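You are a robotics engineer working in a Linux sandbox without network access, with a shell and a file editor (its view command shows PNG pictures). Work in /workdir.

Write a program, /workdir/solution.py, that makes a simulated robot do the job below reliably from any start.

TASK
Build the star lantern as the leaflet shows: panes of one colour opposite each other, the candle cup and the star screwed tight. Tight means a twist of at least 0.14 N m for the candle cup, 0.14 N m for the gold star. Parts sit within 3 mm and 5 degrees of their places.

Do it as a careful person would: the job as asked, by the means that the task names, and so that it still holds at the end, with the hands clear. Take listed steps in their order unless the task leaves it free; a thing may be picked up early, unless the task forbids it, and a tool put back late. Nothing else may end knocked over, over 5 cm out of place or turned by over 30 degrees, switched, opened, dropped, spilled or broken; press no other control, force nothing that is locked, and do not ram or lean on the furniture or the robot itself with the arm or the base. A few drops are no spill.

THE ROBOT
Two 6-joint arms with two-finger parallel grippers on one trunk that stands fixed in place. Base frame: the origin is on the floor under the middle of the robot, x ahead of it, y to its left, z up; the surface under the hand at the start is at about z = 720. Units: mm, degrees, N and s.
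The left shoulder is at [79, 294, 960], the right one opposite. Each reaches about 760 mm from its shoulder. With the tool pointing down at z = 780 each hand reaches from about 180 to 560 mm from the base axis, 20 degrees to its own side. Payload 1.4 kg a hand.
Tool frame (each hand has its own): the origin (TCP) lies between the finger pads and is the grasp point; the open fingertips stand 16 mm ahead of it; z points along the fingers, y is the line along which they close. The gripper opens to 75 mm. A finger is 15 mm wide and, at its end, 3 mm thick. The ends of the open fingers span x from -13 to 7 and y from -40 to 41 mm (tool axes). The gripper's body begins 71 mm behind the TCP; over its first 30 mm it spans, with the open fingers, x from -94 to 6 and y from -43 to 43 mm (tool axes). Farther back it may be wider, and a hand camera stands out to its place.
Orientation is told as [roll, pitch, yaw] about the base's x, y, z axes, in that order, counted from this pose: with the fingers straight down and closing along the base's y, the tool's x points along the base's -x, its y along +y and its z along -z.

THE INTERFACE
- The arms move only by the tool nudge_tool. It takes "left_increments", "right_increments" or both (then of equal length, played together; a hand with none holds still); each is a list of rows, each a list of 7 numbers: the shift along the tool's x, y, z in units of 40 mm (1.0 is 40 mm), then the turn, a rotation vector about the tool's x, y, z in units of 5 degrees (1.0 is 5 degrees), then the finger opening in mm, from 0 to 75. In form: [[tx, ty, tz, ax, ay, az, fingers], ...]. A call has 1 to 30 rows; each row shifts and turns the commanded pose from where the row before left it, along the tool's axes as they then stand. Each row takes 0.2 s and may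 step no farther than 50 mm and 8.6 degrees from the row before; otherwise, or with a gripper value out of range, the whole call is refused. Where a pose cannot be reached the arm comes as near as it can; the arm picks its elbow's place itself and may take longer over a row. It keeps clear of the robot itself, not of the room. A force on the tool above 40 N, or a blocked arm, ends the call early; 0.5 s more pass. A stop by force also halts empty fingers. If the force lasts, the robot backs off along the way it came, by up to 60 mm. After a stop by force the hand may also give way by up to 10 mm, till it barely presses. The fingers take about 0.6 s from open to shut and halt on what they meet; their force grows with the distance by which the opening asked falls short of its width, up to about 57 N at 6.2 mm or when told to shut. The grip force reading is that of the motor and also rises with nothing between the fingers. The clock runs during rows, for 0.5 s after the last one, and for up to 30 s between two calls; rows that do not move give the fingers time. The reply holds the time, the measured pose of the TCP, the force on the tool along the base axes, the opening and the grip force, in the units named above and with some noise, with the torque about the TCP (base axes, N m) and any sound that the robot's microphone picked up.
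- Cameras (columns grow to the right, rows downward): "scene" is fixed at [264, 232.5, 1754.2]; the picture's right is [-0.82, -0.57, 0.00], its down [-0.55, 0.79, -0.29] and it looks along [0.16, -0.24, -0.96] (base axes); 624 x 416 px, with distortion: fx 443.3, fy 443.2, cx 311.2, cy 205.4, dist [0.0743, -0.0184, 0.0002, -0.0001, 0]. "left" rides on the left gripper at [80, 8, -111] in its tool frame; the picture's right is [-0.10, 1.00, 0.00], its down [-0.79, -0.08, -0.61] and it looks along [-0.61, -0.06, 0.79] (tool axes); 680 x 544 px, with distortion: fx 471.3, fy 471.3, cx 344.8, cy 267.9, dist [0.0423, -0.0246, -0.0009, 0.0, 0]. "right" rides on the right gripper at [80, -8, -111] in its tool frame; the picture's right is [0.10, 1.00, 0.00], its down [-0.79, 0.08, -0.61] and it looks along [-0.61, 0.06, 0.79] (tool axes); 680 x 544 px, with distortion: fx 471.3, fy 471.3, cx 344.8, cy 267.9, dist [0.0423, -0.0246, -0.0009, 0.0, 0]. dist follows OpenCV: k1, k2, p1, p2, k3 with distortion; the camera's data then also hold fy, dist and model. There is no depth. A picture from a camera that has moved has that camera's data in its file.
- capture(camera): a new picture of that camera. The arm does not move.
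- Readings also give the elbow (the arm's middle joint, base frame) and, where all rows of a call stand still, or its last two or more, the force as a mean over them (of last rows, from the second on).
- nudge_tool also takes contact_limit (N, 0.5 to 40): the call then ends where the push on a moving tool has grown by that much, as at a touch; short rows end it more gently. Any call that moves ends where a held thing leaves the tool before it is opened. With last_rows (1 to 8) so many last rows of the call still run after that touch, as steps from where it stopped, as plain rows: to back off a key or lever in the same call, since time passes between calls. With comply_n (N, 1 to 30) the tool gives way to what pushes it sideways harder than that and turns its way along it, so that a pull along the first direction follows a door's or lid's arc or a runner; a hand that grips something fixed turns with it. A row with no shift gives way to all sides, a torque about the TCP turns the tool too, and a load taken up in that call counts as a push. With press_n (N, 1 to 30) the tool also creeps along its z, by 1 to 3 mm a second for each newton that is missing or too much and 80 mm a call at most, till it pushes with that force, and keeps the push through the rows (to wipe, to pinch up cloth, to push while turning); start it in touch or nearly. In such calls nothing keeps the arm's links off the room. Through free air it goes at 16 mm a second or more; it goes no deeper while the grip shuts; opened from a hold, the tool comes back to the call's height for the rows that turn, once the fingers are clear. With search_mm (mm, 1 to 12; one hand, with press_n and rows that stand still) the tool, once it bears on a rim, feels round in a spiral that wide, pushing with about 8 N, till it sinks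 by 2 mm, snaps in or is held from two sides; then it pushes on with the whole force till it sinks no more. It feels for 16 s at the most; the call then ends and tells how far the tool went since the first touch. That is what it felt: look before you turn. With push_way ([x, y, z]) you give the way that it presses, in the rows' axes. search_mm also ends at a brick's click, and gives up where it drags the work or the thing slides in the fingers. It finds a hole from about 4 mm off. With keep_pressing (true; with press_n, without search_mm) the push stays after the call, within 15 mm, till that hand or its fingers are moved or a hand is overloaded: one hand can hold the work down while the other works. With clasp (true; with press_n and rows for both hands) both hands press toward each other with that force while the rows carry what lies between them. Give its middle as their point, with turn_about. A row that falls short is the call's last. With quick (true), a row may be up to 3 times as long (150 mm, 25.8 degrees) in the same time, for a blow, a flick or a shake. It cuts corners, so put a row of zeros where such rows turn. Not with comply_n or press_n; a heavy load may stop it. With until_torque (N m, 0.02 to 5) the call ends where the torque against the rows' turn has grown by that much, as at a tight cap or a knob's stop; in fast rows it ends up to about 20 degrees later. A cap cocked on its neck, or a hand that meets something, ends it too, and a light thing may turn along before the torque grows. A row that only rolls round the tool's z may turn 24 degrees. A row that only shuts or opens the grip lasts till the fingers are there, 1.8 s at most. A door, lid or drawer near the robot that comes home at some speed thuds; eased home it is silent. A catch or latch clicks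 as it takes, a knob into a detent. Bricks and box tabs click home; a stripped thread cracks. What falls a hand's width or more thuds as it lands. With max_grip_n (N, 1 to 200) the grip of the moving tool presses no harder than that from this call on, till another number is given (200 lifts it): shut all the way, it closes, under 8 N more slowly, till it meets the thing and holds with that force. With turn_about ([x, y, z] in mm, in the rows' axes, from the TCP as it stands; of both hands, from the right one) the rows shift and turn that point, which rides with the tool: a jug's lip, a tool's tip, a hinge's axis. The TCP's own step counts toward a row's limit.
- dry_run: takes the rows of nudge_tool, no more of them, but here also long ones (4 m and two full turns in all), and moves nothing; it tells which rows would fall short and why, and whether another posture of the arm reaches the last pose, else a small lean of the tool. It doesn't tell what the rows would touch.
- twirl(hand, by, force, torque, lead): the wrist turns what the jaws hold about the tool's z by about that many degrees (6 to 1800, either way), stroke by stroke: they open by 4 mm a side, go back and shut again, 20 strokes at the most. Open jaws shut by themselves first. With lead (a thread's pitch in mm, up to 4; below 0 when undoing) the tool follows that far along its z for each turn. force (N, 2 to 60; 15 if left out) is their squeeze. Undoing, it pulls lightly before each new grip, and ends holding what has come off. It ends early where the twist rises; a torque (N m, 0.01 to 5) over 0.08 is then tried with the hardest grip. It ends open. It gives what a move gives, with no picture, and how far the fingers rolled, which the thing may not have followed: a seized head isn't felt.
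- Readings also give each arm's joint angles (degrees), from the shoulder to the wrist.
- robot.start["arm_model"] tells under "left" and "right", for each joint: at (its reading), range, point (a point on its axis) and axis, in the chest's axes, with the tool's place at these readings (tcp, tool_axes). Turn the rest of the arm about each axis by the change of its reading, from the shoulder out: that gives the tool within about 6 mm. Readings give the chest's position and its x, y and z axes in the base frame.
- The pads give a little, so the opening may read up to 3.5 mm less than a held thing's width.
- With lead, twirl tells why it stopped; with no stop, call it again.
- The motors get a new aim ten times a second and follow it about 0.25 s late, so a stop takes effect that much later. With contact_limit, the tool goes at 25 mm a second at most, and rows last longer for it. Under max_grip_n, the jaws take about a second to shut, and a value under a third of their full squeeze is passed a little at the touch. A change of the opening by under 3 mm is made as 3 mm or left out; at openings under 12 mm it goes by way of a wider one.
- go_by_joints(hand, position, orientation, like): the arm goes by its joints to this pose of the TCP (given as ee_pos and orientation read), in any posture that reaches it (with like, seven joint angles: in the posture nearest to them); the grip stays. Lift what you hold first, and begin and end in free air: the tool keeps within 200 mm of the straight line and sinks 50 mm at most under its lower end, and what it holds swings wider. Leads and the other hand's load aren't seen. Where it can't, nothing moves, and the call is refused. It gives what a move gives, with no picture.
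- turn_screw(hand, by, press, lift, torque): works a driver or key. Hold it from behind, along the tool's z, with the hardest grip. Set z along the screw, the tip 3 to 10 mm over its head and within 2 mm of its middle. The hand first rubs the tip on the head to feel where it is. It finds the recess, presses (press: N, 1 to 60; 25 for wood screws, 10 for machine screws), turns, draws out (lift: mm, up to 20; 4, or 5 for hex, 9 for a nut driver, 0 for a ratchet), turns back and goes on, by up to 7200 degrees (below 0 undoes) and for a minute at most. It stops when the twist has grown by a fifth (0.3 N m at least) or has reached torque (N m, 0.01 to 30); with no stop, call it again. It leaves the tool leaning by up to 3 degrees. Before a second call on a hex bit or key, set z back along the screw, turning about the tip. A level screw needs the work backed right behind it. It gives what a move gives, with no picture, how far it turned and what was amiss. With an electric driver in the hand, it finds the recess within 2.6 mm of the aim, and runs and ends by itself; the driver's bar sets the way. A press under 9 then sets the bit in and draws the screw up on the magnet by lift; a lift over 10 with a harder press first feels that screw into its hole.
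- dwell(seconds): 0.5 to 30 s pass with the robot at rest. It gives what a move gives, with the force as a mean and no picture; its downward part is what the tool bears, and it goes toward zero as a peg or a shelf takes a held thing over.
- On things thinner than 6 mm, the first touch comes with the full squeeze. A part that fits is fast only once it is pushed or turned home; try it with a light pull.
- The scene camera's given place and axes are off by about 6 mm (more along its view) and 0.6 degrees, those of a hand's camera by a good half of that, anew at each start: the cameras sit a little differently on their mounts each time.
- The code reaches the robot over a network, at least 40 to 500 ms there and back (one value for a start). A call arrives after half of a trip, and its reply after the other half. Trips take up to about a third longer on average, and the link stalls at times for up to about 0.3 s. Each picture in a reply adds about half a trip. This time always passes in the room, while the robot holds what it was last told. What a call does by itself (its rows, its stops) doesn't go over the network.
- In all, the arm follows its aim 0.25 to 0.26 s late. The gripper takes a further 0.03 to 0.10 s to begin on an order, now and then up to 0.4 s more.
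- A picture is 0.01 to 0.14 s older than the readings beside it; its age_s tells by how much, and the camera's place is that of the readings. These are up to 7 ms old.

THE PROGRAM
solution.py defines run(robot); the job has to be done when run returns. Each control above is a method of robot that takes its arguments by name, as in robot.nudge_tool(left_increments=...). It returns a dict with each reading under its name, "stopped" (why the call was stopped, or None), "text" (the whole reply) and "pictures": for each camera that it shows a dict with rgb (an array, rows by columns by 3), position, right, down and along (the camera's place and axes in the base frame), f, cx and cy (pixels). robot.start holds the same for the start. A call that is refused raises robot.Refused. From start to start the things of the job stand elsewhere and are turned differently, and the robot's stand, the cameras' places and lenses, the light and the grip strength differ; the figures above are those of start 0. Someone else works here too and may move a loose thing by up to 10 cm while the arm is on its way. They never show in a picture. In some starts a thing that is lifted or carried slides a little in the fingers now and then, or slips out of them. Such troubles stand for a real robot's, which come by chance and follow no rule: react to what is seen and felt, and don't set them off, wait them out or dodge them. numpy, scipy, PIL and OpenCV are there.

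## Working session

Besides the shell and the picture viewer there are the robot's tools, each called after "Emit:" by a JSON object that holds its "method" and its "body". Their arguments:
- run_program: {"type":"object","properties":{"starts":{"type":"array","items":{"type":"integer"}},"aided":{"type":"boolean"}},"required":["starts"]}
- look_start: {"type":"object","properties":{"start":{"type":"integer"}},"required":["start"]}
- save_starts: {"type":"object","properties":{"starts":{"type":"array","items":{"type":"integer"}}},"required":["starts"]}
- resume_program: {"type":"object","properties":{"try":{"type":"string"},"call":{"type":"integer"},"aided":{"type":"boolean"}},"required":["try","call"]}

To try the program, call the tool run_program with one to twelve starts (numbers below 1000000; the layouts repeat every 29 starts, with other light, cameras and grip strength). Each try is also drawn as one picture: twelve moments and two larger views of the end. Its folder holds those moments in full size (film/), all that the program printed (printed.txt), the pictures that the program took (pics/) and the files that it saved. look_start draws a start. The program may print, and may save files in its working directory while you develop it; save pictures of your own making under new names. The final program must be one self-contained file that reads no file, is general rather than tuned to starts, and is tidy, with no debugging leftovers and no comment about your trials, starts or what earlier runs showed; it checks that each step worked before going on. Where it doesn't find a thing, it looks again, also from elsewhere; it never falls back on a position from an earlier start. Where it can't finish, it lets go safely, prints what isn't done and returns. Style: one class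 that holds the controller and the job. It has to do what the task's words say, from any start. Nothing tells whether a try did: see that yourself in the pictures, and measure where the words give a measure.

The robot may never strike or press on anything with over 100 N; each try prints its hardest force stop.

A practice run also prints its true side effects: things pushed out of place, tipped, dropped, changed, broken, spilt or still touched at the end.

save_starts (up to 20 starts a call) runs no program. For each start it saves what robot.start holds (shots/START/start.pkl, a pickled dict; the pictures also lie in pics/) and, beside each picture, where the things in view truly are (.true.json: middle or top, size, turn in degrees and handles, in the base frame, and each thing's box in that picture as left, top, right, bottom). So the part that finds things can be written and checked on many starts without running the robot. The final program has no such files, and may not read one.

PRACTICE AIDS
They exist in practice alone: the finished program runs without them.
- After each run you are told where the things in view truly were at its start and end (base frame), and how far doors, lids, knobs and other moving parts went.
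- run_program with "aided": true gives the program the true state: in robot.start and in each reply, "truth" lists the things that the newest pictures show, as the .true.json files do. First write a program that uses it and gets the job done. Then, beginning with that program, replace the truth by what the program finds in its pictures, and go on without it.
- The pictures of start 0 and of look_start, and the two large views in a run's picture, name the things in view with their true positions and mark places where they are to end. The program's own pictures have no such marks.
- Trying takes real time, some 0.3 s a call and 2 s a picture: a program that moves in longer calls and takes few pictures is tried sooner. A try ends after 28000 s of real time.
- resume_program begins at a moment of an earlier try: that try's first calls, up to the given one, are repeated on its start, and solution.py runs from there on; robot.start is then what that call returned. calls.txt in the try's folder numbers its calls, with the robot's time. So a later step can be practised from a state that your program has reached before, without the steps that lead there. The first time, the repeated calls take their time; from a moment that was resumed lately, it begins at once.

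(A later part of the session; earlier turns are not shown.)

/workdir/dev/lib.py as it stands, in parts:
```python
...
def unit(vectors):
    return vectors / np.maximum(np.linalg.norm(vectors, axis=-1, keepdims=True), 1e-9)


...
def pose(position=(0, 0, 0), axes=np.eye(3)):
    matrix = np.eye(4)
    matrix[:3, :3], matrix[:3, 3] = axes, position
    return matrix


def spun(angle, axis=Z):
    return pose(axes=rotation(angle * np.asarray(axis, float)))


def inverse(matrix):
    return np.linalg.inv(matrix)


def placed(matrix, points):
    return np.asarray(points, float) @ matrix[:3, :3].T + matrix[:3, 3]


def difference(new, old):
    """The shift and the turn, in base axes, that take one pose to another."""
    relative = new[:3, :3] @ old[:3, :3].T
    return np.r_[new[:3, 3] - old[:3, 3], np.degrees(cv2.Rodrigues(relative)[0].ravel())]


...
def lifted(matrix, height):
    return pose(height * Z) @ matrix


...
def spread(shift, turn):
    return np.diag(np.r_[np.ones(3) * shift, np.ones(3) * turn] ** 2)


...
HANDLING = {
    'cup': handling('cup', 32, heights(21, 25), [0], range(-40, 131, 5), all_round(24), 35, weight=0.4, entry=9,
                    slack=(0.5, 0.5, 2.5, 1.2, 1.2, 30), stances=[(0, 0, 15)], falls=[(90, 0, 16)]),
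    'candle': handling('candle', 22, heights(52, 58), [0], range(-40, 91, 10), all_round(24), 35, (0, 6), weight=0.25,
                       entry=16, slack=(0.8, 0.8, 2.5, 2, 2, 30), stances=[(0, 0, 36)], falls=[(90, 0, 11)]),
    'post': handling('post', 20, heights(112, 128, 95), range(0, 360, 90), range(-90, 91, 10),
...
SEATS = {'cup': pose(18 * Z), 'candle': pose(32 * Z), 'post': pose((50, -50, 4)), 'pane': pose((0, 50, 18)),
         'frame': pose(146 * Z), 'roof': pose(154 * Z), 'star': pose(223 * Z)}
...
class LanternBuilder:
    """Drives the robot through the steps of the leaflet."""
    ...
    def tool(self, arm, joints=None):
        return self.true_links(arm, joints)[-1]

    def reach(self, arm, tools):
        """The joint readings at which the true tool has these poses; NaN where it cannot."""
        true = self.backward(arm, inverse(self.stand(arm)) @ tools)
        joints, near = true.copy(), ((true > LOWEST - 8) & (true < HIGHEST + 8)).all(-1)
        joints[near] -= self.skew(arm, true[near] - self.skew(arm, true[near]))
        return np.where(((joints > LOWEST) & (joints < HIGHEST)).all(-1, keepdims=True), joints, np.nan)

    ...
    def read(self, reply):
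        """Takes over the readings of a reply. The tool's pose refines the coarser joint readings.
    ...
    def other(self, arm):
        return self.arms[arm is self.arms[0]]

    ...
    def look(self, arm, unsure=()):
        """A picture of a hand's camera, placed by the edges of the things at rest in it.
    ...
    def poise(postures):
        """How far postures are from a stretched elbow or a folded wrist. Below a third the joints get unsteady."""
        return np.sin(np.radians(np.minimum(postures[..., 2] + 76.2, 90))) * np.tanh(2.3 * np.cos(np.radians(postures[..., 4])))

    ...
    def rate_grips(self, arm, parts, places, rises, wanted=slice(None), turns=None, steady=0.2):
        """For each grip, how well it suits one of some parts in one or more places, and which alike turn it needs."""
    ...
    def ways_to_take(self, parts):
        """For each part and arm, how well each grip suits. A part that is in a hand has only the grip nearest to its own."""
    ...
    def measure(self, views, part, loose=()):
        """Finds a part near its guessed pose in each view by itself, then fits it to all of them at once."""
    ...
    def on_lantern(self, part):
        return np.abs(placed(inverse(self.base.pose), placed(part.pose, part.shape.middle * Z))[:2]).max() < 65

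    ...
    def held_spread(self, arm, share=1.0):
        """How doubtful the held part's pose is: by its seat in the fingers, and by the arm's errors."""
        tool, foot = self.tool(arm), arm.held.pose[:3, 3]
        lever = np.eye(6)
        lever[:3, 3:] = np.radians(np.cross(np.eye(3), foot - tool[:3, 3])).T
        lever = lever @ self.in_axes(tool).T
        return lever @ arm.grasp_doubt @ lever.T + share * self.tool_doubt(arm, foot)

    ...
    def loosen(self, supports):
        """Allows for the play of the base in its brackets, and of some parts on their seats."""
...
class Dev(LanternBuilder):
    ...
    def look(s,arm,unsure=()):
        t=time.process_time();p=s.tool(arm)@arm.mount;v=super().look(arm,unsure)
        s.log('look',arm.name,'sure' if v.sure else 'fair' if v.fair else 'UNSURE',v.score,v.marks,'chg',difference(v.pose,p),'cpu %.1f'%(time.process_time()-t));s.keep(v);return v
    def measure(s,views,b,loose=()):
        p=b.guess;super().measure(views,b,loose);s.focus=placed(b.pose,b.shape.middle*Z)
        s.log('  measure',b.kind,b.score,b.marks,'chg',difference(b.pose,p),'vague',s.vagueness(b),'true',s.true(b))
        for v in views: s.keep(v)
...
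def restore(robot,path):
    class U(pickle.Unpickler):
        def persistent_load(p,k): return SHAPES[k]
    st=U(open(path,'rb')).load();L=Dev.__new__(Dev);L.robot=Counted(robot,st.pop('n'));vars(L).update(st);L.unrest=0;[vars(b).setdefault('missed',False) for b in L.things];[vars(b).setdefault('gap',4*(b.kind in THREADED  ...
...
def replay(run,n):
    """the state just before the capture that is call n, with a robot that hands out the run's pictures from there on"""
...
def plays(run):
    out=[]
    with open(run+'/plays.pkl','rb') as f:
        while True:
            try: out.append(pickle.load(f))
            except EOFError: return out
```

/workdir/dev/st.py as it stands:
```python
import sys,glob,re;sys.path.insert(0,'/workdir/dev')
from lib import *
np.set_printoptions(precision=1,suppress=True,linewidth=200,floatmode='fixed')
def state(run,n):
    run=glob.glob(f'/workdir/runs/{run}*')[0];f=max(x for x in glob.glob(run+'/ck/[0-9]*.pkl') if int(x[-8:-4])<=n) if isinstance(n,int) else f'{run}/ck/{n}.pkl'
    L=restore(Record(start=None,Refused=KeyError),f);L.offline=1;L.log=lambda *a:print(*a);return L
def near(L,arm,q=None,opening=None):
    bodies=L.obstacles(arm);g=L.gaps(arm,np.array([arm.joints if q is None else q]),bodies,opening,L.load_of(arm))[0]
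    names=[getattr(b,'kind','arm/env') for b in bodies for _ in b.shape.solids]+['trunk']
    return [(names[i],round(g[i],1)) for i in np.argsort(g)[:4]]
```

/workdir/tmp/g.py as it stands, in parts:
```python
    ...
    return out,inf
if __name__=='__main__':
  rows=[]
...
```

View /workdir/tmp/m.png

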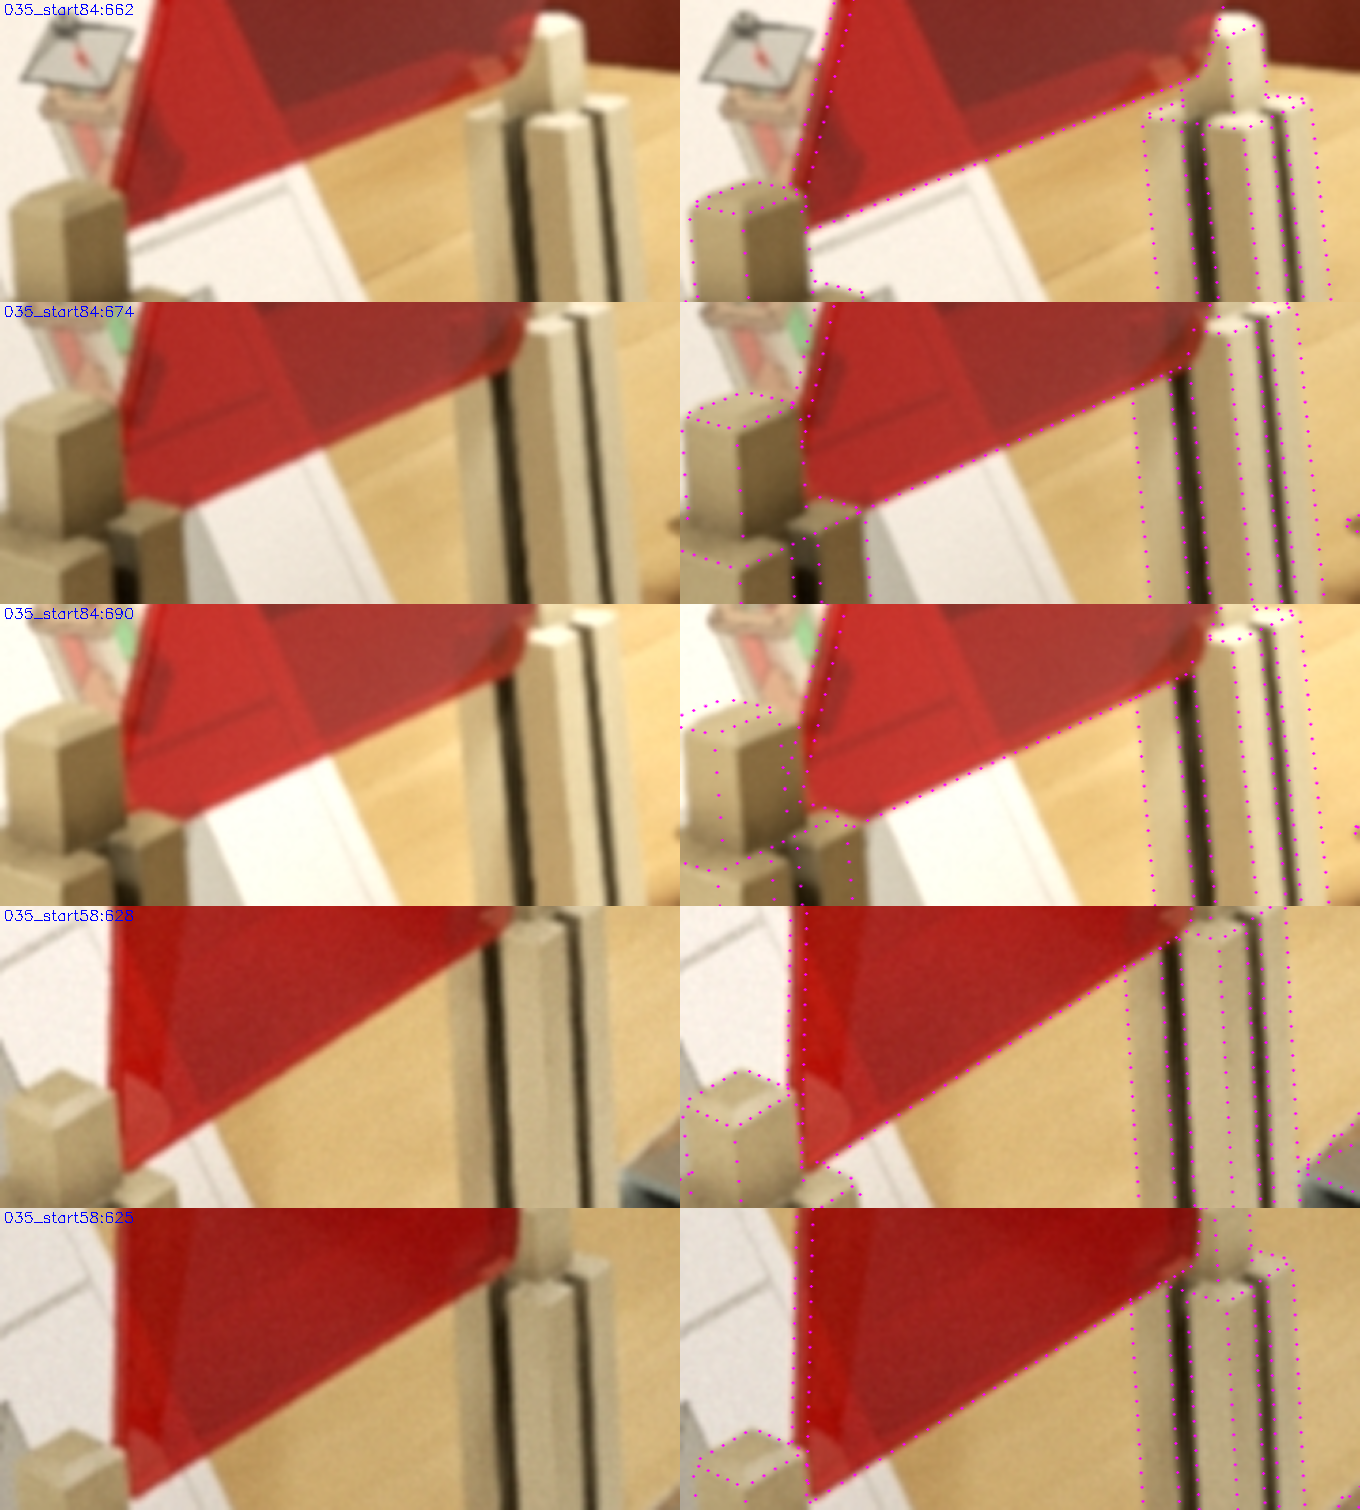

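```bash
cd /workdir; cat > tmp/pairs.py <<'E'
import sys;sys.path.insert(0,'/workdir/dev')
from st import *
out=[]
for run in sorted(glob.glob('/workdir/runs/03[1-5]_*')):
    if not os.path.exists(run+'/plays.pkl') or not os.path.exists(run+'/ck'): continue
    P=plays(run);caps=[]
    for f in sorted(glob.glob(run+'/v/*.pkl')):
        n=int(f[-8:-4]);name=pickle.load(open(f,'rb'))[1]
        if name=='scene' or not os.path.exists(f'{run}/ck/{n-1:04d}.pkl'): continue
        L=restore(Record(start=None,Refused=KeyError),f'{run}/ck/{n-1:04d}.pkl')
        h=[a for a in L.arms if a.held]
        if h and h[0].held.kind=='pane' and h[0].name!=name and L.on_lantern(h[0].held) and h[0].held.pose[2,3]>L.base.pose[2,3]+140:
            w=L.other(h[0]);caps.append((n,h[0].joints.copy(),w.joints.copy()))
    for a,b in zip(caps,caps[1:]):
        if np.abs(a[1]-b[1]).max()<0.03 and np.abs(a[2]-b[2]).max()>8: out.append((run,a[0],b[0]))
print(len(out));pickle.dump(out,open('/workdir/tmp/pairs.pkl','wb'))
print([(r[-11:],a,b) for r,a,b in out])
E
python tmp/pairs.py
```

```text
50
[('/031_start5', 315, 319), ('/031_start6', 484, 488), ('/031_start6', 609, 613), ('032_start29', 944, 948), ('032_start29', 977, 981), ('032_start29', 1017, 1021), ('032_start29', 1323, 1327), ('032_start29', 1410, 1414), ('032_start30', 727, 731), ('032_start30', 822, 826), ('032_start31', 643, 647), ('032_start31', 728, 732), ('032_start31', 786, 790), ('032_start32', 698, 702), ('032_start33', 759, 763), ('032_start39', 826, 830), ('032_start39', 958, 962), ('032_start39', 1094, 1098), ('032_start39', 1228, 1232), ('032_start39', 1420, 1424), ('032_start40', 767, 771), ('032_start40', 816, 820), ('032_start50', 772, 776), ('032_start55', 763, 767), ('032_start55', 821, 825), ('032_start55', 874, 878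), ('032_start57', 958, 962), ('032_start57', 1195, 1199), ('032_start57', 1272, 1276), ('032_start57', 1302, 1306), ('032_start57', 1533, 1537), ('032_start57', 1632, 1636), ('032_start57', 1948, 1952), ('032_start57', 2172, 2176), ('033_start58', 340, 344), ('033_start58', 449, 453), ('033_start58', 667, 671), ('033_start59', 523, 527), ('033_start60', 734, 738), ('033_start60', 1089, 1093), ('033_start61', 585, 589), ('033_start62', 390, 394), ('033_start62', 534, 538), ('033_start62', 667, 671), ('033_start68', 452, 457), ('033_start68', 679, 683), ('033_start83', 407, 411), ('033_start86', 627, 631), ('033_start86', 794, 798), ('033_start86', 900, 904)]
```

```bash
cd /workdir; cat > tmp/pv.py <<'E'
import sys,copy;sys.path.insert(0,'/workdir/dev')
from st import *
np.set_printoptions(precision=2,suppress=True,linewidth=220,floatmode='fixed',sign=' ')
def load(run,a,b):
    vs=[]
    for n in (a,b):
        L=replay(run,n);L.log=lambda *a:0;arm=[x for x in L.arms if x.held][0];vs.append(L.look(L.other(arm)))
        if n==a: B0=L.base.pose
    vs[0].pose=vs[0].guess=L.base.pose@inverse(B0)@vs[0].pose
    part=arm.held;posts=sorted([p for p in L.posts if p.seat is not None],key=lambda p:np.linalg.norm((p.pose-part.pose)[:2,3]))[:2]
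    posts.sort(key=lambda p:placed(inverse(part.pose),p.pose[:3,3])[0])
    return L,arm,part,posts,vs
def snapshot(L,vs): return [(b,b.pose,b.guess,b.spread) for b in [*L.things,*vs]]
def back(s):
    for b,p,g,sp in s: b.pose,b.guess,b.spread=p,g,sp
def rel(L,part,posts):
    "pane foot relative to the grooves' mouths: along, across at both ends, in-plane tilt, lean"
    tops=np.array([placed(p.pose,(142 if p.pose[2,2]>0 else 14)*Z) for p in posts]);u=unit((tops[1]-tops[0])*(1,1,0));w=np.cross(Z,u)
    ends=placed(part.pose,[(-44,0,0),(44,0,0)])-tops.mean(0)
    return np.r_[ends.mean(0)@u,ends@w,ends.mean(0)[2],np.degrees(part.pose[:3,2]@u),np.degrees(part.pose[:3,2]@w),np.linalg.norm(tops[1]-tops[0])-100]
def flat(L,arm):
    normal,up=np.sign(arm.grasp[1,1])*Y,unit(arm.grasp[:3,2]*(1,0,1))
    return L.tool(arm)@pose(arm.grasp[:3,3]*(1,0,1),np.c_[np.cross(normal,up),normal,up])
def loose(L,posts,shift,lean):
    fr=L.loosen(posts)
    for p in posts: p.spread=spread(shift,(lean,lean,1));p.pose=p.guess
    return fr
def phi(part,v):
    e=placed(inverse(part.pose),v.pose[:3,3]);return np.degrees(np.arctan2(abs(e[1]),abs(e[0])))
if __name__=='__main__':
  for run,a,b in pickle.load(open('/workdir/tmp/pairs.pkl','rb')):
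    try: L,arm,part,posts,vs=load(run,a,b)
    except Exception as e: print(run[-11:],a,'ERR',repr(e)[:60]);continue
    for v in vs: v.spread=v.spread+spread(2,0.5)
    part.guess,part.spread=part.pose,spread(3,3)
    L.measure(vs,part,loose(L,posts,0.3,0.5))
    part.guess=part.pose;L.measure(vs,part,loose(L,posts,0.3,0.5))
    print(run[-11:],a,'phi %2.0f %2.0f'%tuple(phi(part,v) for v in vs),'sc %.2f'%part.score,rel(L,part,posts),'lean',*[difference(p.pose,L.base.pose@p.seat)[3:5] for p in posts],'flat',difference(inverse(flat(L,arm))@part.pose,np.eye(4))[[1,3,5]])
E
time python tmp/pv.py
```

```text
/031_start5 315 phi 48 86 sc 0.78 [ 0.69 -3.11 -3.05 19.07 -0.76 22.36 -0.11] lean [ 0.03  0.06] [ 0.02  0.18] flat [ 0.24 -0.24 -0.22]
/031_start6 484 phi 25 71 sc 0.82 [ 1.47 -1.81 -0.20 18.82 -0.54 10.12 -0.22] lean [ 0.14  0.04] [ 0.26  0.31] flat [ 1.31  0.50  0.06]
/031_start6 609 phi 48 78 sc 0.79 [ 0.24  0.98  1.24 20.22 -1.73 -0.10  0.18] lean [ 0.13 -0.03] [ 0.19  0.05] flat [ 3.04  0.33  0.28]
032_start29 944 phi 78 33 sc 0.81 [ 0.10  2.52  3.17 19.03 -1.09 -0.86  0.51] lean [ 0.21  0.31] [ 0.17  0.43] flat [-1.01 -0.05 -0.24]
032_start29 977 phi 78 33 sc 0.81 [ 1.02  2.68  2.96 18.80 -1.38 -0.96 -0.24] lean [ 0.20  0.41] [ 0.09  0.31] flat [-1.33 -0.16 -0.22]
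032_start29 1017 phi 77 32 sc 0.81 [ 1.36  3.65  2.61 19.85 -1.48 -1.32 -0.17] lean [ 0.15  0.38] [ 0.11  0.32] flat [-1.79 -0.31 -0.28]
032_start29 1323 phi 73 28 sc 0.82 [ 0.20  6.57 -2.13 17.52 -1.41 -1.63  0.03] lean [ 0.22  0.44] [ 0.10  0.42] flat [-1.58 -0.09 -0.22]
032_start29 1410 phi 71 26 sc 0.80 [-1.21  5.50 -4.90 14.54 -1.54 -0.76  0.31] lean [ 0.13  0.40] [ 0.18  0.47] flat [-2.18 -0.20 -0.21]
032_start30 727 phi 62 18 sc 0.73 [-0.56  2.97  3.32 18.54 -0.99 -1.24  0.75] lean [-0.01 -0.01] [-0.00  0.24] flat [-3.10 -0.37  0.01]
032_start30 822 phi 49 78 sc 0.68 [ 0.86  0.40  1.86 18.70 -1.64 -1.31 -0.13] lean [ 0.35  0.08] [-0.05  0.01] flat [-2.02  0.19  0.93]
032_start31 643 phi 38 87 sc 0.79 [ 3.06 -2.22 -1.40 21.75 -0.20 11.22  0.04] lean [-0.07  0.30] [-0.05  0.19] flat [ 5.52  0.32  0.46]
032_start31 728 phi 44  2 sc 0.80 [ 2.61 -2.87 -3.56 18.89 -0.59  2.03 -0.17] lean [-0.11 -0.14] [-0.03 -0.21] flat [ 4.93  0.17  0.31]
032_start31 786 phi 77 33 sc 0.81 [ 2.33  1.79  1.27 18.95 -1.29 -1.70  0.40] lean [-0.03  0.03] [ 0.04  0.12] flat [-3.40 -0.25 -0.35]
032_start32 698 phi 78 33 sc 0.84 [ 0.39  1.38  1.34 17.39 -0.92 -1.25  0.24] lean [-0.11  0.25] [ 0.26  0.34] flat [-1.03 -0.44  0.01]
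032_start33 759 phi 49 78 sc 0.78 [-0.12  2.03  2.08 18.75 -1.44 -1.25  0.45] lean [ 0.19  0.01] [ 0.09  0.09] flat [-1.53  0.08 -0.57]
032_start39 826 phi 35 89 sc 0.84 [-1.80  0.09 -2.87 17.46  0.02 31.54  0.21] lean [-0.16  0.26] [-0.31  0.42] flat [ 0.40 -0.00 -0.09]
032_start39 958 phi 35 90 sc 0.80 [-2.30 -0.35 -3.11 18.54 -0.05 31.63 -0.16] lean [-0.25  0.23] [-0.33  0.47] flat [ 0.01  0.00 -0.18]
032_start39 1094 phi 33 89 sc 0.84 [-0.65  0.20 -2.25 17.30 -0.15 31.93  0.33] lean [-0.17  0.26] [-0.33  0.50] flat [ 0.49 -0.06 -0.06]
032_start39 1228 phi 33 89 sc 0.84 [-1.54  0.27 -2.39 17.02 -0.04 31.55  0.13] lean [-0.21  0.25] [-0.30  0.47] flat [ 0.42 -0.06 -0.00]
032_start39 1420 phi 33 89 sc 0.84 [-4.07 -1.51 -4.05 18.81 -0.03 32.21  0.39] lean [-0.15  0.32] [-0.30  0.39] flat [-0.06 -0.05 -0.14]
032_start40 767 phi 65 19 sc 0.77 [ 1.85  0.31  0.87 19.17 -1.47 -1.31  0.20] lean [ 0.01  0.12] [ 0.00  0.18] flat [-0.96  0.24  0.29]
032_start40 816 phi 49 78 sc 0.80 [ 0.33  1.39  1.61 16.83 -1.79 -0.39  0.60] lean [ 0.44  0.17] [ 0.02  0.33] flat [ 1.55  0.02 -0.23]
032_start50 772 phi 33 86 sc 0.84 [ 3.23 -0.55 -0.63 19.03  0.17 25.55 -0.57] lean [ 0.05  0.19] [ 0.12  0.24] flat [ 3.86  0.01  0.32]
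032_start55 763 phi 39  7 sc 0.80 [ 2.27 -1.71 -0.83 20.08  0.00 10.73  0.44] lean [-0.11  0.09] [-0.28  0.06] flat [ 1.73  0.00  0.16]
032_start55 821 phi 49 77 sc 0.74 [-0.88  1.99  1.81 17.00 -1.00 -1.37 -0.12] lean [-0.13  0.20] [-0.22  0.11] flat [ 1.48  0.45  0.11]
032_start55 874 phi 49 18 sc 0.76 [ 0.98  0.87  0.51 17.94 -1.90 -1.02  0.20] lean [-0.11 -0.09] [ 0.01 -0.00] flat [ 0.23  0.46 -0.24]
032_start57 958 phi 40  2 sc 0.75 [ 0.94 -0.69 -1.15 17.11 -0.17  9.51  0.89] lean [ 0.18  0.19] [-0.10  0.24] flat [ 1.02  0.28  0.08]
032_start57 1195 phi 38  8 sc 0.78 [ 1.64 -2.02 -1.33 20.83 -0.32 10.57  0.84] lean [-0.05 -0.06] [-0.32  0.02] flat [ 0.94  0.02  0.13]
032_start57 1272 phi 23 72 sc 0.79 [ 1.41 -1.68 -2.10 19.97 -0.33  9.74  0.22] lean [-0.15 -0.11] [-0.18  0.00] flat [ 1.05  0.23  0.03]
032_start57 1302 phi 40  9 sc 0.76 [-1.32 -2.21 -2.40 19.13 -0.04 10.00  0.67] lean [-0.12 -0.11] [-0.33 -0.01] flat [ 0.76  0.05  0.03]
032_start57 1533 phi 24 71 sc 0.79 [ 0.36 -1.78 -1.70 19.23  0.11  9.82  0.21] lean [-0.14 -0.04] [-0.18  0.02] flat [ 1.32  0.24  0.09]
032_start57 1632 phi 24 70 sc 0.79 [ 1.74 -1.31 -0.12 18.68 -0.22 10.28  0.26] lean [-0.12 -0.03] [-0.16  0.08] flat [ 0.95  0.17  0.04]
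032_start57 1948 phi 38  4 sc 0.73 [ 0.73 -1.19 -0.64 14.62 -0.15  9.37  1.10] lean [ 0.13  0.09] [-0.24  0.04] flat [ 0.72  0.36  0.04]
032_start57 2172 phi 24 71 sc 0.77 [ 0.91 -1.57 -1.46 17.92  0.28  9.84  0.13] lean [-0.17 -0.08] [-0.16 -0.01] flat [ 1.40  0.11  0.24]
033_start58 340 phi 37 86 sc 0.78 [  3.35   0.21   0.42  17.47   0.20  10.81   0.61] lean [ 0.10  0.39] [-0.19  0.14] flat [ 3.20 -0.42  0.34]
033_start58 449 phi 41  3 sc 0.78 [ 2.06 -1.57 -1.61 17.83 -0.62  2.03  0.41] lean [ 0.30  0.01] [ 0.21 -0.41] flat [ 1.53 -0.11  0.09]
033_start58 667 phi 71 29 sc 0.82 [ 1.02  6.79 -3.69 20.18 -1.81 -1.84  0.96] lean [-0.02 -0.19] [-0.02  0.10] flat [-1.54 -0.40 -0.11]
033_start59 523 phi 39 88 sc 0.76 [ 0.63 -0.91 -3.81 19.93  0.02 21.80  0.20] lean [ 0.11  0.70] [-0.09  0.16] flat [ 1.10 -0.25  0.47]
033_start60 734 phi 56  3 sc 0.75 [ 1.74 -1.99 -1.80 20.35 -0.71  2.83  0.45] lean [ 0.06 -0.17] [-0.01  0.14] flat [ 4.10  0.18  0.34]
033_start60 1089 phi 75 45 sc 0.76 [ 0.02  4.97  0.38 19.05 -1.39 -0.71 -0.56] lean [-0.08  0.33] [ 0.03  0.17] flat [-2.58 -0.41 -0.33]
033_start61 585 phi 89 33 sc 0.81 [ 1.38 -1.79  1.24 17.64 -1.47  1.69  0.06] lean [ 0.29 -0.04] [ 0.47 -0.07] flat [ 0.94  0.03  0.96]
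033_start62 390 phi 37 70 sc 0.80 [ 1.19 -1.85 -2.54 17.58  0.51 21.63  0.79] lean [-0.14  0.30] [-0.41  0.02] flat [ 0.24 -0.46 -0.10]
033_start62 534 phi 41 13 sc 0.82 [-0.07 -2.68 -2.95 19.59 -0.30  2.48 -0.02] lean [-0.16 -0.16] [-0.11 -0.25] flat [ 1.29 -0.32 -0.02]
033_start62 667 phi 49 18 sc 0.83 [ 0.38  1.40  1.77 17.61 -1.60 -1.06  0.09] lean [ 0.17 -0.13] [ 0.10 -0.09] flat [-0.30  0.08 -0.10]
033_start68 452 phi 29 86 sc 0.88 [ 0.56 -0.66 -1.10 22.33  0.08 34.81 -0.35] lean [-0.09 -0.19] [-0.06  0.04] flat [ 0.37 -0.49  0.30]
033_start68 679 phi 63 18 sc 0.76 [-0.42  1.87  1.73 18.80 -1.15 -0.27  0.09] lean [ 0.03 -0.24] [-0.03 -0.19] flat [ 0.85 -0.17 -0.03]
033_start83 407 phi 49 19 sc 0.80 [ 1.19 -1.66 -2.49 16.59  0.43 31.79  1.21] lean [ 0.35 -0.03] [-0.12 -0.52] flat [ 2.88  0.26  0.06]
033_start86 627 phi 34 67 sc 0.78 [ 0.33 -2.06 -1.43 18.99 -0.42 25.11 -0.60] lean [-0.19  0.05] [-0.01  0.24] flat [ 1.20  0.03 -0.02]
033_start86 794 phi 39 70 sc 0.82 [-2.41 -2.66 -6.90 20.58  0.24 24.40  1.29] lean [ 0.72 -0.10] [ 0.12 -0.06] flat [ 0.83  0.18  0.15]
033_start86 900 phi 35 68 sc 0.77 [ 2.09 -1.49 -2.16 19.07 -0.20 24.58 -0.79] lean [-0.19  0.08] [ 0.07 -0.17] flat [ 0.63  0.19  0.08]
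real	1m17.517s
user	1m17.347s
sys	0m0.280s
```

```bash
cd /workdir; cat > tmp/pv2.py <<'E'
import sys;sys.path.insert(0,'/workdir/tmp')
from pv import *
R=[]
pairs=pickle.load(open('/workdir/tmp/pairs.pkl','rb'))[int(sys.argv[1])::2]
for run,a,b in pairs:
    L,arm,part,posts,vs=load(run,a,b);s0=snapshot(L,vs);arm.grasp_doubt=spread((1.5,0.15,1.5),(0.21,2,0.21))
    for v in vs: v.spread=v.spread+spread(2,0.5)
    part.guess,part.spread=part.pose,spread(3,3)
    L.measure(vs,part,loose(L,posts,0.25,0.12));part.guess=part.pose;L.measure(vs,part,loose(L,posts,0.25,0.12))
    ref=rel(L,part,posts);vs.sort(key=lambda v:-phi(part,v));row=dict(run=run[-11:],a=a,ref=ref,phi=[phi(part,v) for v in vs])
    for name,(sh,le) in dict(v0=(0.3,0.5),v1=(0.25,0.12)).items():
        for k,v in enumerate(vs):
            back(s0);part.guess=flat(L,arm);part.spread=L.held_spread(arm)
            if name=='v1': part.spread=part.spread+spread(1.5,0.15)
            for _ in range(2): L.measure([v],part,loose(L,posts,sh,le))
            row[name,k]=rel(L,part,posts)-ref
            if k==0 and name=='v1':
                first=(inverse(L.base.pose)@part.pose,part.doubt);B=L.base.pose
        if name=='v1':
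            for tag,f,e in (('chain3',3,0.25),('chain1',1,0.3)):
                back(s0);v=vs[1];part.guess=L.base.pose@first[0];part.spread=f*first[1]+spread(e,0.1)
                for _ in range(2): L.measure([v],part,loose(L,posts,sh,le))
                row[tag,1]=rel(L,part,posts)-ref
    R.append(row)
pickle.dump(R,open(f'/workdir/tmp/pv2_{sys.argv[1]}.pkl','wb'))
E
cat > tmp/pv3.py <<'E'
import pickle,numpy as np
np.set_printoptions(precision=2,suppress=True,linewidth=220,floatmode='fixed',sign=' ')
R=sum([pickle.load(open(f'/workdir/tmp/pv2_{k}.pkl','rb')) for k in (0,1)],[])
keys=[k for k in R[0] if isinstance(k,tuple)]
for name in dict.fromkeys(k[0] for k in keys):
    E=np.array([np.r_[r['phi'][k],r[name,k]] for r in R for k in (0,1) if (name,k) in r])
    for lo,hi in ((0,21),(21,31),(31,42),(42,66),(66,91)):
        e=E[(E[:,0]>=lo)&(E[:,0]<hi)][:,1:]
        if len(e): print(name,f'{lo}-{hi}',len(e),'mean',e.mean(0)[:6],'rms',np.sqrt((e**2).mean(0))[:6],'in %.2f'%(np.abs(e[:,1:3]).max(1)<0.5).mean())
E
time (python tmp/pv2.py 0 & python tmp/pv2.py 1; wait); python tmp/pv3.py
```

```text
v0 0-21 15 mean [-0.35  0.05  0.01  0.17  0.06 -0.04] rms [ 0.93  0.25  0.23  0.35  0.38  0.13] in 0.93
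v0 21-31 9 mean [-0.65 -0.40 -0.58 -0.47  0.06 -0.05] rms [ 0.95  0.54  0.72  0.61  0.14  0.16] in 0.44
v0 31-42 26 mean [-0.47 -0.35 -0.58 -0.26 -0.01 -0.15] rms [ 1.03  0.74  0.90  0.54  0.22  0.25] in 0.38
v0 42-66 15 mean [ 0.34 -0.65 -0.70 -0.39 -0.08  0.06] rms [ 0.68  1.05  0.94  0.50  0.16  0.22] in 0.13
v0 66-91 35 mean [-0.05 -0.51 -0.91 -0.02  0.04 -0.05] rms [ 0.19  0.93  1.18  0.21  0.11  0.22] in 0.14
v1 0-21 15 mean [-0.81  0.42  0.09  0.18  0.15 -0.03] rms [ 2.07  1.26  0.31  0.35  0.49  0.13] in 0.80
v1 21-31 9 mean [-0.39 -0.25 -0.37 -0.38  0.10 -0.04] rms [ 0.60  0.38  0.48  0.49  0.16  0.17] in 0.67
v1 31-42 26 mean [-0.61 -0.42 -0.58 -0.25  0.03 -0.09] rms [ 1.06  0.79  1.00  0.55  0.17  0.19] in 0.42
v1 42-66 15 mean [ 0.36 -0.60 -0.58 -0.37 -0.06  0.05] rms [ 0.73  1.03  0.96  0.51  0.15  0.15] in 0.13
v1 66-91 35 mean [-0.00 -0.43 -0.56  0.02 -0.01 -0.00] rms [ 0.16  0.88  0.89  0.26  0.10  0.15] in 0.34
chain3 0-21 15 mean [-0.05 -0.01  0.03 -0.04 -0.06 -0.01] rms [ 0.69  0.15  0.21  0.18  0.10  0.04] in 0.93
chain3 21-31 9 mean [ 0.08 -0.00 -0.03 -0.09  0.03 -0.02] rms [ 0.28  0.18  0.19  0.17  0.05  0.08] in 1.00
chain3 31-42 19 mean [-0.30 -0.36 -0.50 -0.19  0.03  0.00] rms [ 0.75  0.51  0.67  0.30  0.09  0.10] in 0.42
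chain3 42-66 7 mean [ 0.24 -0.15 -0.40 -0.15  0.00 -0.02] rms [ 0.49  0.64  0.49  0.18  0.07  0.15] in 0.43
chain1 0-21 15 mean [-0.02 -0.06 -0.00 -0.14 -0.05  0.00] rms [ 0.77  0.18  0.21  0.26  0.09  0.04] in 0.93
chain1 21-31 9 mean [ 0.09 -0.03 -0.04 -0.09  0.00 -0.03] rms [ 0.29  0.20  0.18  0.15  0.05  0.08] in 0.89
chain1 31-42 19 mean [-0.19 -0.34 -0.43 -0.17  0.00  0.01] rms [ 0.66  0.46  0.54  0.24  0.08  0.10] in 0.42
chain1 42-66 7 mean [ 0.22 -0.15 -0.30 -0.12  0.01 -0.03] rms [ 0.44  0.66  0.43  0.16  0.05  0.13] in 0.43
real	1m47.143s
user	3m29.307s
sys	0m0.718s
```

```bash
cd /workdir; cat > tmp/far.py <<'E'
import sys;sys.path.insert(0,'/workdir/dev')
from st import *
np.set_printoptions(precision=2,suppress=True,linewidth=220,floatmode='fixed')
rows=[]
for run in sorted(glob.glob('/workdir/runs/03[235]_*')):
    P=[p for p in plays(run) if p['tag']=='trim' and p['held']=='pane']
    eps=[]
    for p in P:
        if eps and eps[-1][-1]['arm']==p['arm'] and np.abs(eps[-1][-1]['q0']-p['q0']).max()<14: eps[-1].append(p)
        else: eps.append([p])
    log=open(run+'/log.txt').read()
    plans=[(int(m[1]),m[2]) for m in re.finditer(r'\[(\d+) \d+s\] PLAN pane .*(tilt .*) cpu',log)]
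    for e in eps:
        if len(e)<6: continue
        e=e[:25]
        q=np.mean([p['q0'] for p in e],0);st=[]
        pul=np.array([p['aims'][0]-p['rest']-p['q0'] for p in e]);gone=np.array([p['q1']-p['q0'] for p in e]);want=np.array([p['aims'][-1]-p['rest']-p['q0'] for p in e])
        idle=np.abs(pul)<0.3
        stray=np.sqrt((gone**2*idle).sum(0)/(idle.sum(0)+1e-9));err=np.sqrt(((gone-want)**2*~idle).sum(0)/((~idle).sum(0)+1e-9))
        rows.append((LanternBuilder.poise(q),run[-11:],e[0]['n'],len(e),q.round().astype(int),stray[1:4],err[1:4],[t for n,t in plans if n<=e[0]['n']][-1]))
for r in sorted(rows,key=lambda r:r[0]):
    if r[0]<0.75: print('%.2f'%r[0],*r[1:])
print(np.mean([r[5] for r in rows if r[0]>=0.75],0),np.mean([r[6] for r in rows if r[0]>=0.75],0))
E
python tmp/far.py
```

```text
0.40 032_start32 765 10 [ 39  47 -52 -44 -31 -27] [0.06 0.65 0.12] [0.00 0.87 0.00] tilt 55 berth h0 lean0
0.40 035_start33 916 25 [ 10  47 -42 -32  67  64] [0.05 0.43 0.40] [0.54 0.85 0.24] tilt 70 berth h24 lean0
0.42 032_start30 571 25 [ 13  51 -42 -53  65  60] [0.02 0.32 0.30] [0.38 0.00 0.00] tilt 70 berth h128 lean20
0.42 032_start31 635 25 [ 19  50 -43 -61  63  46] [0.09 0.76 0.33] [0.57 0.89 0.91] tilt 70 berth h128 lean8
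0.43 035_start59 565 25 [ 12  54 -42 -58  64  63] [0.01 0.33 0.22] [0.26 0.63 0.75] tilt 70 berth h128 lean20
0.43 035_start33 716 25 [  9  47 -40 -37  66  65] [0.02 0.27 0.31] [0.26 0.93 0.29] tilt 65 berth h128 lean20
0.43 033_start83 458 25 [ 16  51 -38 -69  68  46] [0.01 0.15 0.20] [0.16 0.16 0.00] tilt 75 berth h128 lean8
0.45 035_start39 780 12 [ 10  53 -45 -51  54  79] [0.06 0.17 0.14] [0.22 0.36 0.74] tilt 60 berth h128 lean32
0.45 033_start62 384 25 [  8  50 -42 -46  62  73] [0.06 0.31 0.28] [0.29 0.35 0.00] tilt 65 berth h128 lean20
0.45 033_start60 447 25 [-16  51 -39 -63 -65 -51] [0.01 0.22 0.17] [0.48 0.61 0.55] tilt 75 berth h128 lean8
0.45 032_start29 550 25 [ 20  50 -44 -60  58  45] [0.07 0.43 0.25] [0.39 0.73 0.00] tilt 70 berth h128 lean8
0.47 032_start33 639 16 [  9  45 -37 -42  65  66] [0.03 0.14 0.09] [0.32 0.00 0.00] tilt 65 berth h128 lean20
0.47 032_start50 631 25 [ 12  52 -38 -61  63  64] [0.08 0.24 0.11] [0.00 0.91 0.00] tilt 70 berth h128 lean24
0.47 032_start40 621 25 [  9  44 -36 -43  66  70] [0.06 0.30 0.27] [0.46 0.32 0.00] tilt 65 berth h128 lean20
0.48 033_start83 398 9 [ 15  55 -39 -76  62  65] [0.01 0.03 0.00] [0.00 0.00 0.00] tilt 70 berth h128 lean32
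0.48 033_start86 618 25 [  5  48 -40 -41  60  81] [0.03 0.19 0.33] [0.59 1.31 0.34] tilt 60 berth h128 lean24
0.49 033_start58 332 25 [ 19  50 -40 -61  59  49] [0.06 0.42 0.20] [1.00 0.56 0.00] tilt 70 berth h128 lean8
0.49 033_start59 335 25 [ 12  50 -37 -64  63  60] [0.02 0.02 0.08] [0.18 0.23 0.00] tilt 70 berth h128 lean20
0.49 035_start54 754 11 [ 15  53 -36 -78  64  64] [0.01 0.06 0.03] [0.00 0.38 0.00] tilt 70 berth h128 lean32
0.50 035_start58 600 25 [ 19  49 -39 -63  60  47] [0.03 0.28 0.15] [0.36 0.97 0.10] tilt 70 berth h128 lean8
0.50 032_start32 553 19 [ 23  51 -40 -75  58  38] [0.02 0.05 0.04] [0.23 0.73 0.00] tilt 75 berth h128 lean8
0.50 033_start84 799 23 [  3  47 -35 -45  64  85] [0.01 0.40 0.30] [0.80 0.92 0.35] tilt 65 berth h128 lean24
0.51 035_start39 843 25 [  8  45 -31 -48  67  73] [0.03 0.12 0.27] [0.36 0.00 0.19] tilt 70 berth h128 lean16
0.52 032_start32 692 21 [ 50  51 -42 -75 -48 -23] [0.00 0.02 0.02] [0.00 0.00 0.14] tilt 70 berth h8 lean0
0.52 032_start39 757 25 [  9  52 -40 -58  54  76] [0.03 0.16 0.12] [0.80 0.90 0.00] tilt 60 berth h128 lean32
0.52 035_start67 599 25 [ 25  44 -43 -38  41  52] [0.04 0.18 0.03] [0.14 0.73 0.00] tilt 50 berth h128 lean8
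0.53 033_start67 342 25 [ 25  44 -42 -39  41  51] [0.04 0.17 0.18] [0.17 0.52 0.00] tilt 50 berth h128 lean8
0.54 033_start61 268 25 [-67  64 -34 -88  61  34] [0.01 0.39 0.13] [0.30 0.26 0.49] tilt 75 berth h45 lean0
0.54 033_start61 369 25 [ 24  52 -37 -79  57  37] [0.03 0.08 0.10] [0.27 0.27 0.00] tilt 75 berth h128 lean8
0.55 032_start29 840 25 [ 44  46 -41 -61 -39 -27] [0.01 0.29 0.04] [0.40 0.40 0.00] tilt 60 berth h0 lean0
0.55 032_start31 724 7 [ 26  41 -40 -37  45  49] [0.02 0.37 0.05] [0.24 0.10 0.00] tilt 50 berth h0 lean0
0.56 032_start55 604 25 [  4  44 -35 -43  58  85] [0.01 0.14 0.13] [0.39 0.48 0.45] tilt 60 berth h128 lean24
0.57 035_start57 600 13 [  4  42 -32 -38  60  79] [0.02 0.03 0.03] [0.00 0.00 0.00] tilt 60 berth h128 lean24
0.57 035_start84 656 11 [  5  45 -34 -45  58  83] [0.01 0.05 0.05] [0.12 0.00 0.23] tilt 60 berth h128 lean24
0.57 035_start38 570 25 [ 25  44 -38 -46  44  48] [0.02 0.07 0.04] [0.17 0.00 0.00] tilt 55 berth h128 lean8
0.57 032_start57 836 25 [  5  39 -32 -30  60  77] [0.01 0.03 0.05] [0.37 0.00 0.00] tilt 60 berth h128 lean24
0.58 033_start68 443 25 [ 10  50 -35 -61  54  80] [0.03 0.12 0.18] [0.57 0.00 0.31] tilt 60 berth h128 lean36
0.59 035_start26 630 24 [  6  41 -32 -36  58  82] [0.01 0.06 0.10] [0.33 0.00 0.00] tilt 60 berth h128 lean24
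0.59 032_start32 626 16 [ 31  42 -36 -53  45  40] [0.02 0.08 0.02] [0.00 0.66 0.00] tilt 60 berth h0 lean0
0.59 035_start55 588 16 [  5  42 -31 -39  58  83] [0.00 0.03 0.05] [0.30 0.28 0.00] tilt 60 berth h128 lean24
0.60 032_start31 777 25 [ 43  44 -37 -64 -35 -29] [0.03 0.10 0.09] [0.62 0.96 0.30] tilt 60 berth h0 lean0
0.60 033_start83 547 17 [ 39  54 -37 -93 -37  -9] [0.01 0.01 0.01] [0.00 0.30 0.22] tilt 75 berth h45 lean0
0.60 033_start58 507 25 [ 46  44 -36 -61 -43 -32] [0.01 0.20 0.09] [0.44 0.46 0.00] tilt 60 berth h32 lean0
0.60 033_start60 728 21 [ 25  39 -34 -43  50  48] [0.06 0.19 0.21] [0.39 0.49 0.00] tilt 55 berth h0 lean0
0.61 035_start26 1428 25 [ 13  41 -38 -45  -9  -8] [0.01 0.34 0.06] [0.36 0.63 0.55] tilt 40 berth h0 lean0
0.61 032_start50 910 22 [ 29  46 -37 -64 -24 -15] [0.03 0.08 0.04] [0.70 0.69 0.64] tilt 65 berth h8 lean0
0.62 032_start29 780 12 [ 27  39 -34 -43  45  48] [0.03 0.21 0.04] [0.76 0.51 0.00] tilt 55 berth h0 lean0
0.63 032_start40 813 8 [ 19  39 -36 -50 -12 -14] [0.03 0.09 0.03] [0.00 0.00 0.00] tilt 45 berth h0 lean0
0.63 033_start61 473 25 [ 31  42 -33 -56  45  41] [0.02 0.13 0.03] [0.22 0.21 0.00] tilt 60 berth h16 lean0
0.63 033_start58 445 7 [ 27  40 -33 -44  45  48] [0.02 0.04 0.01] [0.16 0.12 0.00] tilt 55 berth h16 lean0
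0.64 033_start58 968 25 [ 47  43 -33 -65 -45 -32] [0.02 0.12 0.03] [0.50 0.50 0.17] tilt 60 berth h32 lean0
0.65 035_start54 861 12 [ 39  53 -33 -97 -37  -9] [0.02 0.01 0.01] [0.00 0.40 0.30] tilt 75 berth h45 lean0
0.66 032_start30 709 25 [ 34  44 -33 -71 -29 -16] [0.00 0.00 0.02] [0.00 0.40 0.00] tilt 65 berth h8 lean0
0.66 035_start33 1799 25 [ 19  39 -34 -53 -13 -15] [0.02 0.08 0.03] [0.00 0.39 0.18] tilt 45 berth h0 lean0
0.67 035_start33 1973 19 [ 19  39 -33 -52 -13 -15] [0.01 0.04 0.01] [0.00 0.30 0.15] tilt 45 berth h0 lean0
0.67 035_start33 1504 11 [ 19  39 -33 -53 -13 -15] [0.01 0.01 0.02] [0.08 0.10 0.07] tilt 45 berth h0 lean0
0.67 035_start33 1209 25 [ 19  38 -33 -53 -13 -15] [0.02 0.02 0.03] [0.00 0.33 0.15] tilt 45 berth h0 lean0
0.67 035_start33 1567 25 [ 19  39 -33 -53 -13 -15] [0.01 0.03 0.02] [0.30 0.25 0.12] tilt 45 berth h0 lean0
0.68 033_start62 661 14 [ 19  39 -32 -54 -12 -15] [0.02 0.04 0.04] [0.29 0.30 0.22] tilt 45 berth h0 lean0
0.68 035_start33 1079 25 [ 19  38 -32 -53 -13 -15] [0.01 0.03 0.02] [0.00 0.08 0.16] tilt 45 berth h0 lean0
0.69 033_start60 828 25 [ 45  40 -30 -67 -37 -30] [0.01 0.05 0.04] [0.23 0.77 0.77] tilt 60 berth h32 lean0
0.69 033_start61 653 25 [ 40  40 -30 -63 -34 -25] [0.01 0.21 0.10] [0.78 0.77 0.23] tilt 55 berth h8 lean0
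0.70 035_start38 853 18 [ 32  33 -30 -35  34  43] [0.01 0.13 0.03] [0.35 0.51 0.00] tilt 45 berth h0 lean0
0.70 033_start67 785 25 [ 44  37 -30 -50 -32 -38] [0.01 0.02 0.02] [0.27 0.27 0.85] tilt 50 berth h24 lean0
0.70 035_start38 931 25 [ 47  39 -28 -59 -37 -37] [0.01 0.03 0.02] [0.00 0.19 0.00] tilt 55 berth h16 lean0
0.70 033_start83 625 17 [ 29  46 -30 -81 -24 -12] [0.01 0.02 0.01] [0.00 0.00 0.14] tilt 65 berth h32 lean0
0.71 033_start68 596 21 [ 30  47 -29 -84 -28  -9] [0.03 0.05 0.03] [0.32 0.31 0.17] tilt 70 berth h32 lean0
0.71 035_start55 776 25 [ 13  37 -30 -54 -10  -8] [0.01 0.02 0.01] [0.19 0.47 0.22] tilt 45 berth h0 lean0
0.71 032_start55 819 9 [ 17  37 -30 -56 -12 -10] [0.01 0.03 0.00] [0.00 0.06 0.24] tilt 50 berth h0 lean0
0.72 035_start57 703 24 [ 20  38 -29 -59 -14 -14] [0.01 0.02 0.01] [0.34 0.15 0.00] tilt 55 berth h16 lean0
0.72 032_start33 755 25 [ 25  37 -28 -63 -19 -17] [0.01 0.04 0.02] [0.33 0.39 0.40] tilt 55 berth h0 lean0
0.73 035_start33 1740 15 [ 19  40 -28 -58 -13 -15] [0.01 0.04 0.01] [0.00 0.14 0.22] tilt 45 berth h0 lean0
0.73 035_start59 750 19 [ 33  42 -27 -73 -28 -17] [0.01 0.01 0.01] [0.06 0.17 0.31] tilt 65 berth h32 lean0
0.74 033_start67 646 25 [ 31  32 -25 -38  36  45] [0.01 0.03 0.02] [0.32 0.46 0.00] tilt 45 berth h0 lean0
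0.74 035_start67 731 11 [ 32  32 -25 -39  37  44] [0.00 0.01 0.01] [0.19 0.00 0.00] tilt 45 berth h0 lean0
0.74 035_start55 872 23 [ 13  38 -27 -56 -10  -8] [0.00 0.01 0.01] [0.00 0.27 0.12] tilt 45 berth h0 lean0
[0.01 0.01 0.02] [0.14 0.12 0.23]
```

```bash
cd /workdir; cat > tmp/lean.py <<'E'
import sys;sys.path.insert(0,'/workdir/dev')
from st import *
for f in sorted(glob.glob('/workdir/runs/03[35]_*/ck/step8.pkl')):
    L=restore(Record(start=None,Refused=KeyError),f);L.offline=1
    parts=[p for p in L.panes if p.colour=='red'];seat=L.base.pose@spun(-90)@SEATS['pane'];takes=L.ways_to_take(parts);way=HANDLING['pane'];out=[]
    for lean in (0,8,12,16,20,24,28,32,36,40):
        m=pose(128*Z)@spun(lean,X);best=(0,0,0)
        for side,arm in enumerate(L.arms):
            ok=np.max([np.isfinite(t.scores) for t in takes if t.side==side],0)
            sc,tu=L.rate_grips(arm,parts,seat@m,[0,19,28],steady=0.2);ok&=np.isfinite(sc)
            if ok.any():
                q=L.reach(arm,np.array([lifted(seat@m@tu[ok]@way.grips[ok],h) for h in (0,19)]));po=L.poise(q).min(0);i=po.argmax()
                best=max(best,(po[i],q[1,i,2],side))
        out.append('%.2f/%3.0f%s'%(best[0],best[1],'LR'[best[2]]))
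    print(f[14:25],L.base.pose[:2,3].round(),' '.join(out))
E
python tmp/lean.py
```

```text
033_start58 [572.0   4.0] 0.00/  0L 0.43/-44R 0.57/-33R 0.67/-24R 0.75/-19R 0.81/-14R 0.87/ -7R 0.92/ -2R 0.95/  3R 0.97/  7R
033_start59 [622.0 -59.0] 0.00/  0L 0.00/  0L 0.00/  0L 0.26/-53R 0.41/-40R 0.54/-36R 0.67/-27R 0.78/-19R 0.86/-12R 0.91/ -5R
033_start60 [567.0   2.0] 0.00/  0L 0.37/-48R 0.53/-35R 0.64/-28R 0.73/-19R 0.80/-17R 0.86/ -9R 0.91/ -4R 0.94/  3R 0.96/  8R
033_start61 [576.0  58.0] 0.00/  0L 0.49/-40R 0.60/-32R 0.68/-24R 0.74/-20R 0.80/-13R 0.86/ -9L 0.91/ -1L 0.94/  6L 0.95/  4R
033_start62 [617.0 -82.0] 0.00/  0L 0.00/  0L 0.00/  0L 0.00/  0L 0.42/-41R 0.59/-34R 0.73/-25R 0.83/-16R 0.90/ -8R 0.94/ -0R
033_start67 [520.0  30.0] 0.00/  0L 0.55/-40R 0.69/-29R 0.79/-19R 0.86/-11R 0.91/ -5R 0.94/  1R 0.96/  7R 0.98/ 11R 0.98/ 14R
033_start68 [674.0 -89.0] 0.00/  0L 0.00/  0L 0.00/  0L 0.00/  0L 0.00/  0L 0.00/  0L 0.00/  0L 0.32/-52R 0.60/-36R 0.75/-24R
033_start83 [670.0  15.0] 0.00/  0L 0.00/  0L 0.00/  0L 0.00/  0L 0.00/  0L 0.00/  0L 0.27/-52R 0.45/-43R 0.60/-35R 0.72/-26R
033_start84 [ 619.0 -142.0] 0.00/  0L 0.00/  0L 0.00/  0L 0.00/  0L 0.00/  0L 0.53/-40R 0.69/-29R 0.81/-18R 0.89/ -9R 0.94/ -1R
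033_start86 [ 633.0 -127.0] 0.00/  0L 0.00/  0L 0.00/  0L 0.00/  0L 0.00/  0L 0.47/-45R 0.66/-32R 0.80/-20R 0.88/-10R 0.94/ -1R
035_start26 [ 622.0 -134.0] 0.00/  0L 0.00/  0L 0.00/  0L 0.00/  0L 0.00/  0L 0.55/-38R 0.71/-27R 0.82/-17R 0.90/ -8R 0.95/  0R
035_start33 [622.0 -91.0] 0.00/  0L 0.00/  0L 0.00/  0L 0.00/  0L 0.41/-42R 0.58/-34R 0.72/-25R 0.82/-16R 0.89/ -8R 0.94/ -1R
035_start38 [528.0  22.0] 0.00/  0L 0.58/-29L 0.69/-28R 0.79/-19R 0.86/-10R 0.91/ -4R 0.94/  3R 0.96/  6R 0.97/ 10R 0.98/ 13R
035_start39 [678.0 -90.0] 0.00/  0L 0.00/  0L 0.00/  0L 0.00/  0L 0.00/  0L 0.00/  0L 0.00/  0L 0.37/-52R 0.61/-36R 0.76/-24R
035_start54 [671.0   5.0] 0.00/  0L 0.00/  0L 0.00/  0L 0.00/  0L 0.00/  0L 0.00/  0L 0.27/-51R 0.45/-42R 0.61/-34R 0.73/-25R
035_start55 [ 616.0 -147.0] 0.00/  0L 0.00/  0L 0.00/  0L 0.00/  0L 0.00/  0L 0.55/-38R 0.71/-28R 0.83/-16R 0.90/ -7R 0.95/  1R
035_start57 [ 619.0 -146.0] 0.00/  0L 0.00/  0L 0.00/  0L 0.00/  0L 0.00/  0L 0.52/-42R 0.69/-29R 0.82/-18R 0.90/ -8R 0.94/  0R
035_start58 [572.0   2.0] 0.00/  0L 0.43/-45R 0.57/-33R 0.67/-24R 0.74/-17R 0.81/-14R 0.87/ -7R 0.92/ -2R 0.95/  3R 0.97/  8R
035_start59 [623.0 -60.0] 0.00/  0L 0.00/  0L 0.00/  0L 0.26/-53R 0.40/-40R 0.54/-36R 0.67/-27R 0.78/-19R 0.85/-12R 0.91/ -5R
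035_start67 [520.0  29.0] 0.00/  0L 0.53/-41R 0.68/-29R 0.78/-20R 0.85/-11R 0.91/ -5R 0.94/  1R 0.96/  7R 0.98/ 11R 0.98/ 15R
035_start84 [ 618.0 -142.0] 0.00/  0L 0.00/  0L 0.00/  0L 0.00/  0L 0.00/  0L 0.54/-39R 0.70/-28R 0.82/-17R 0.90/ -8R 0.95/ -0R
```

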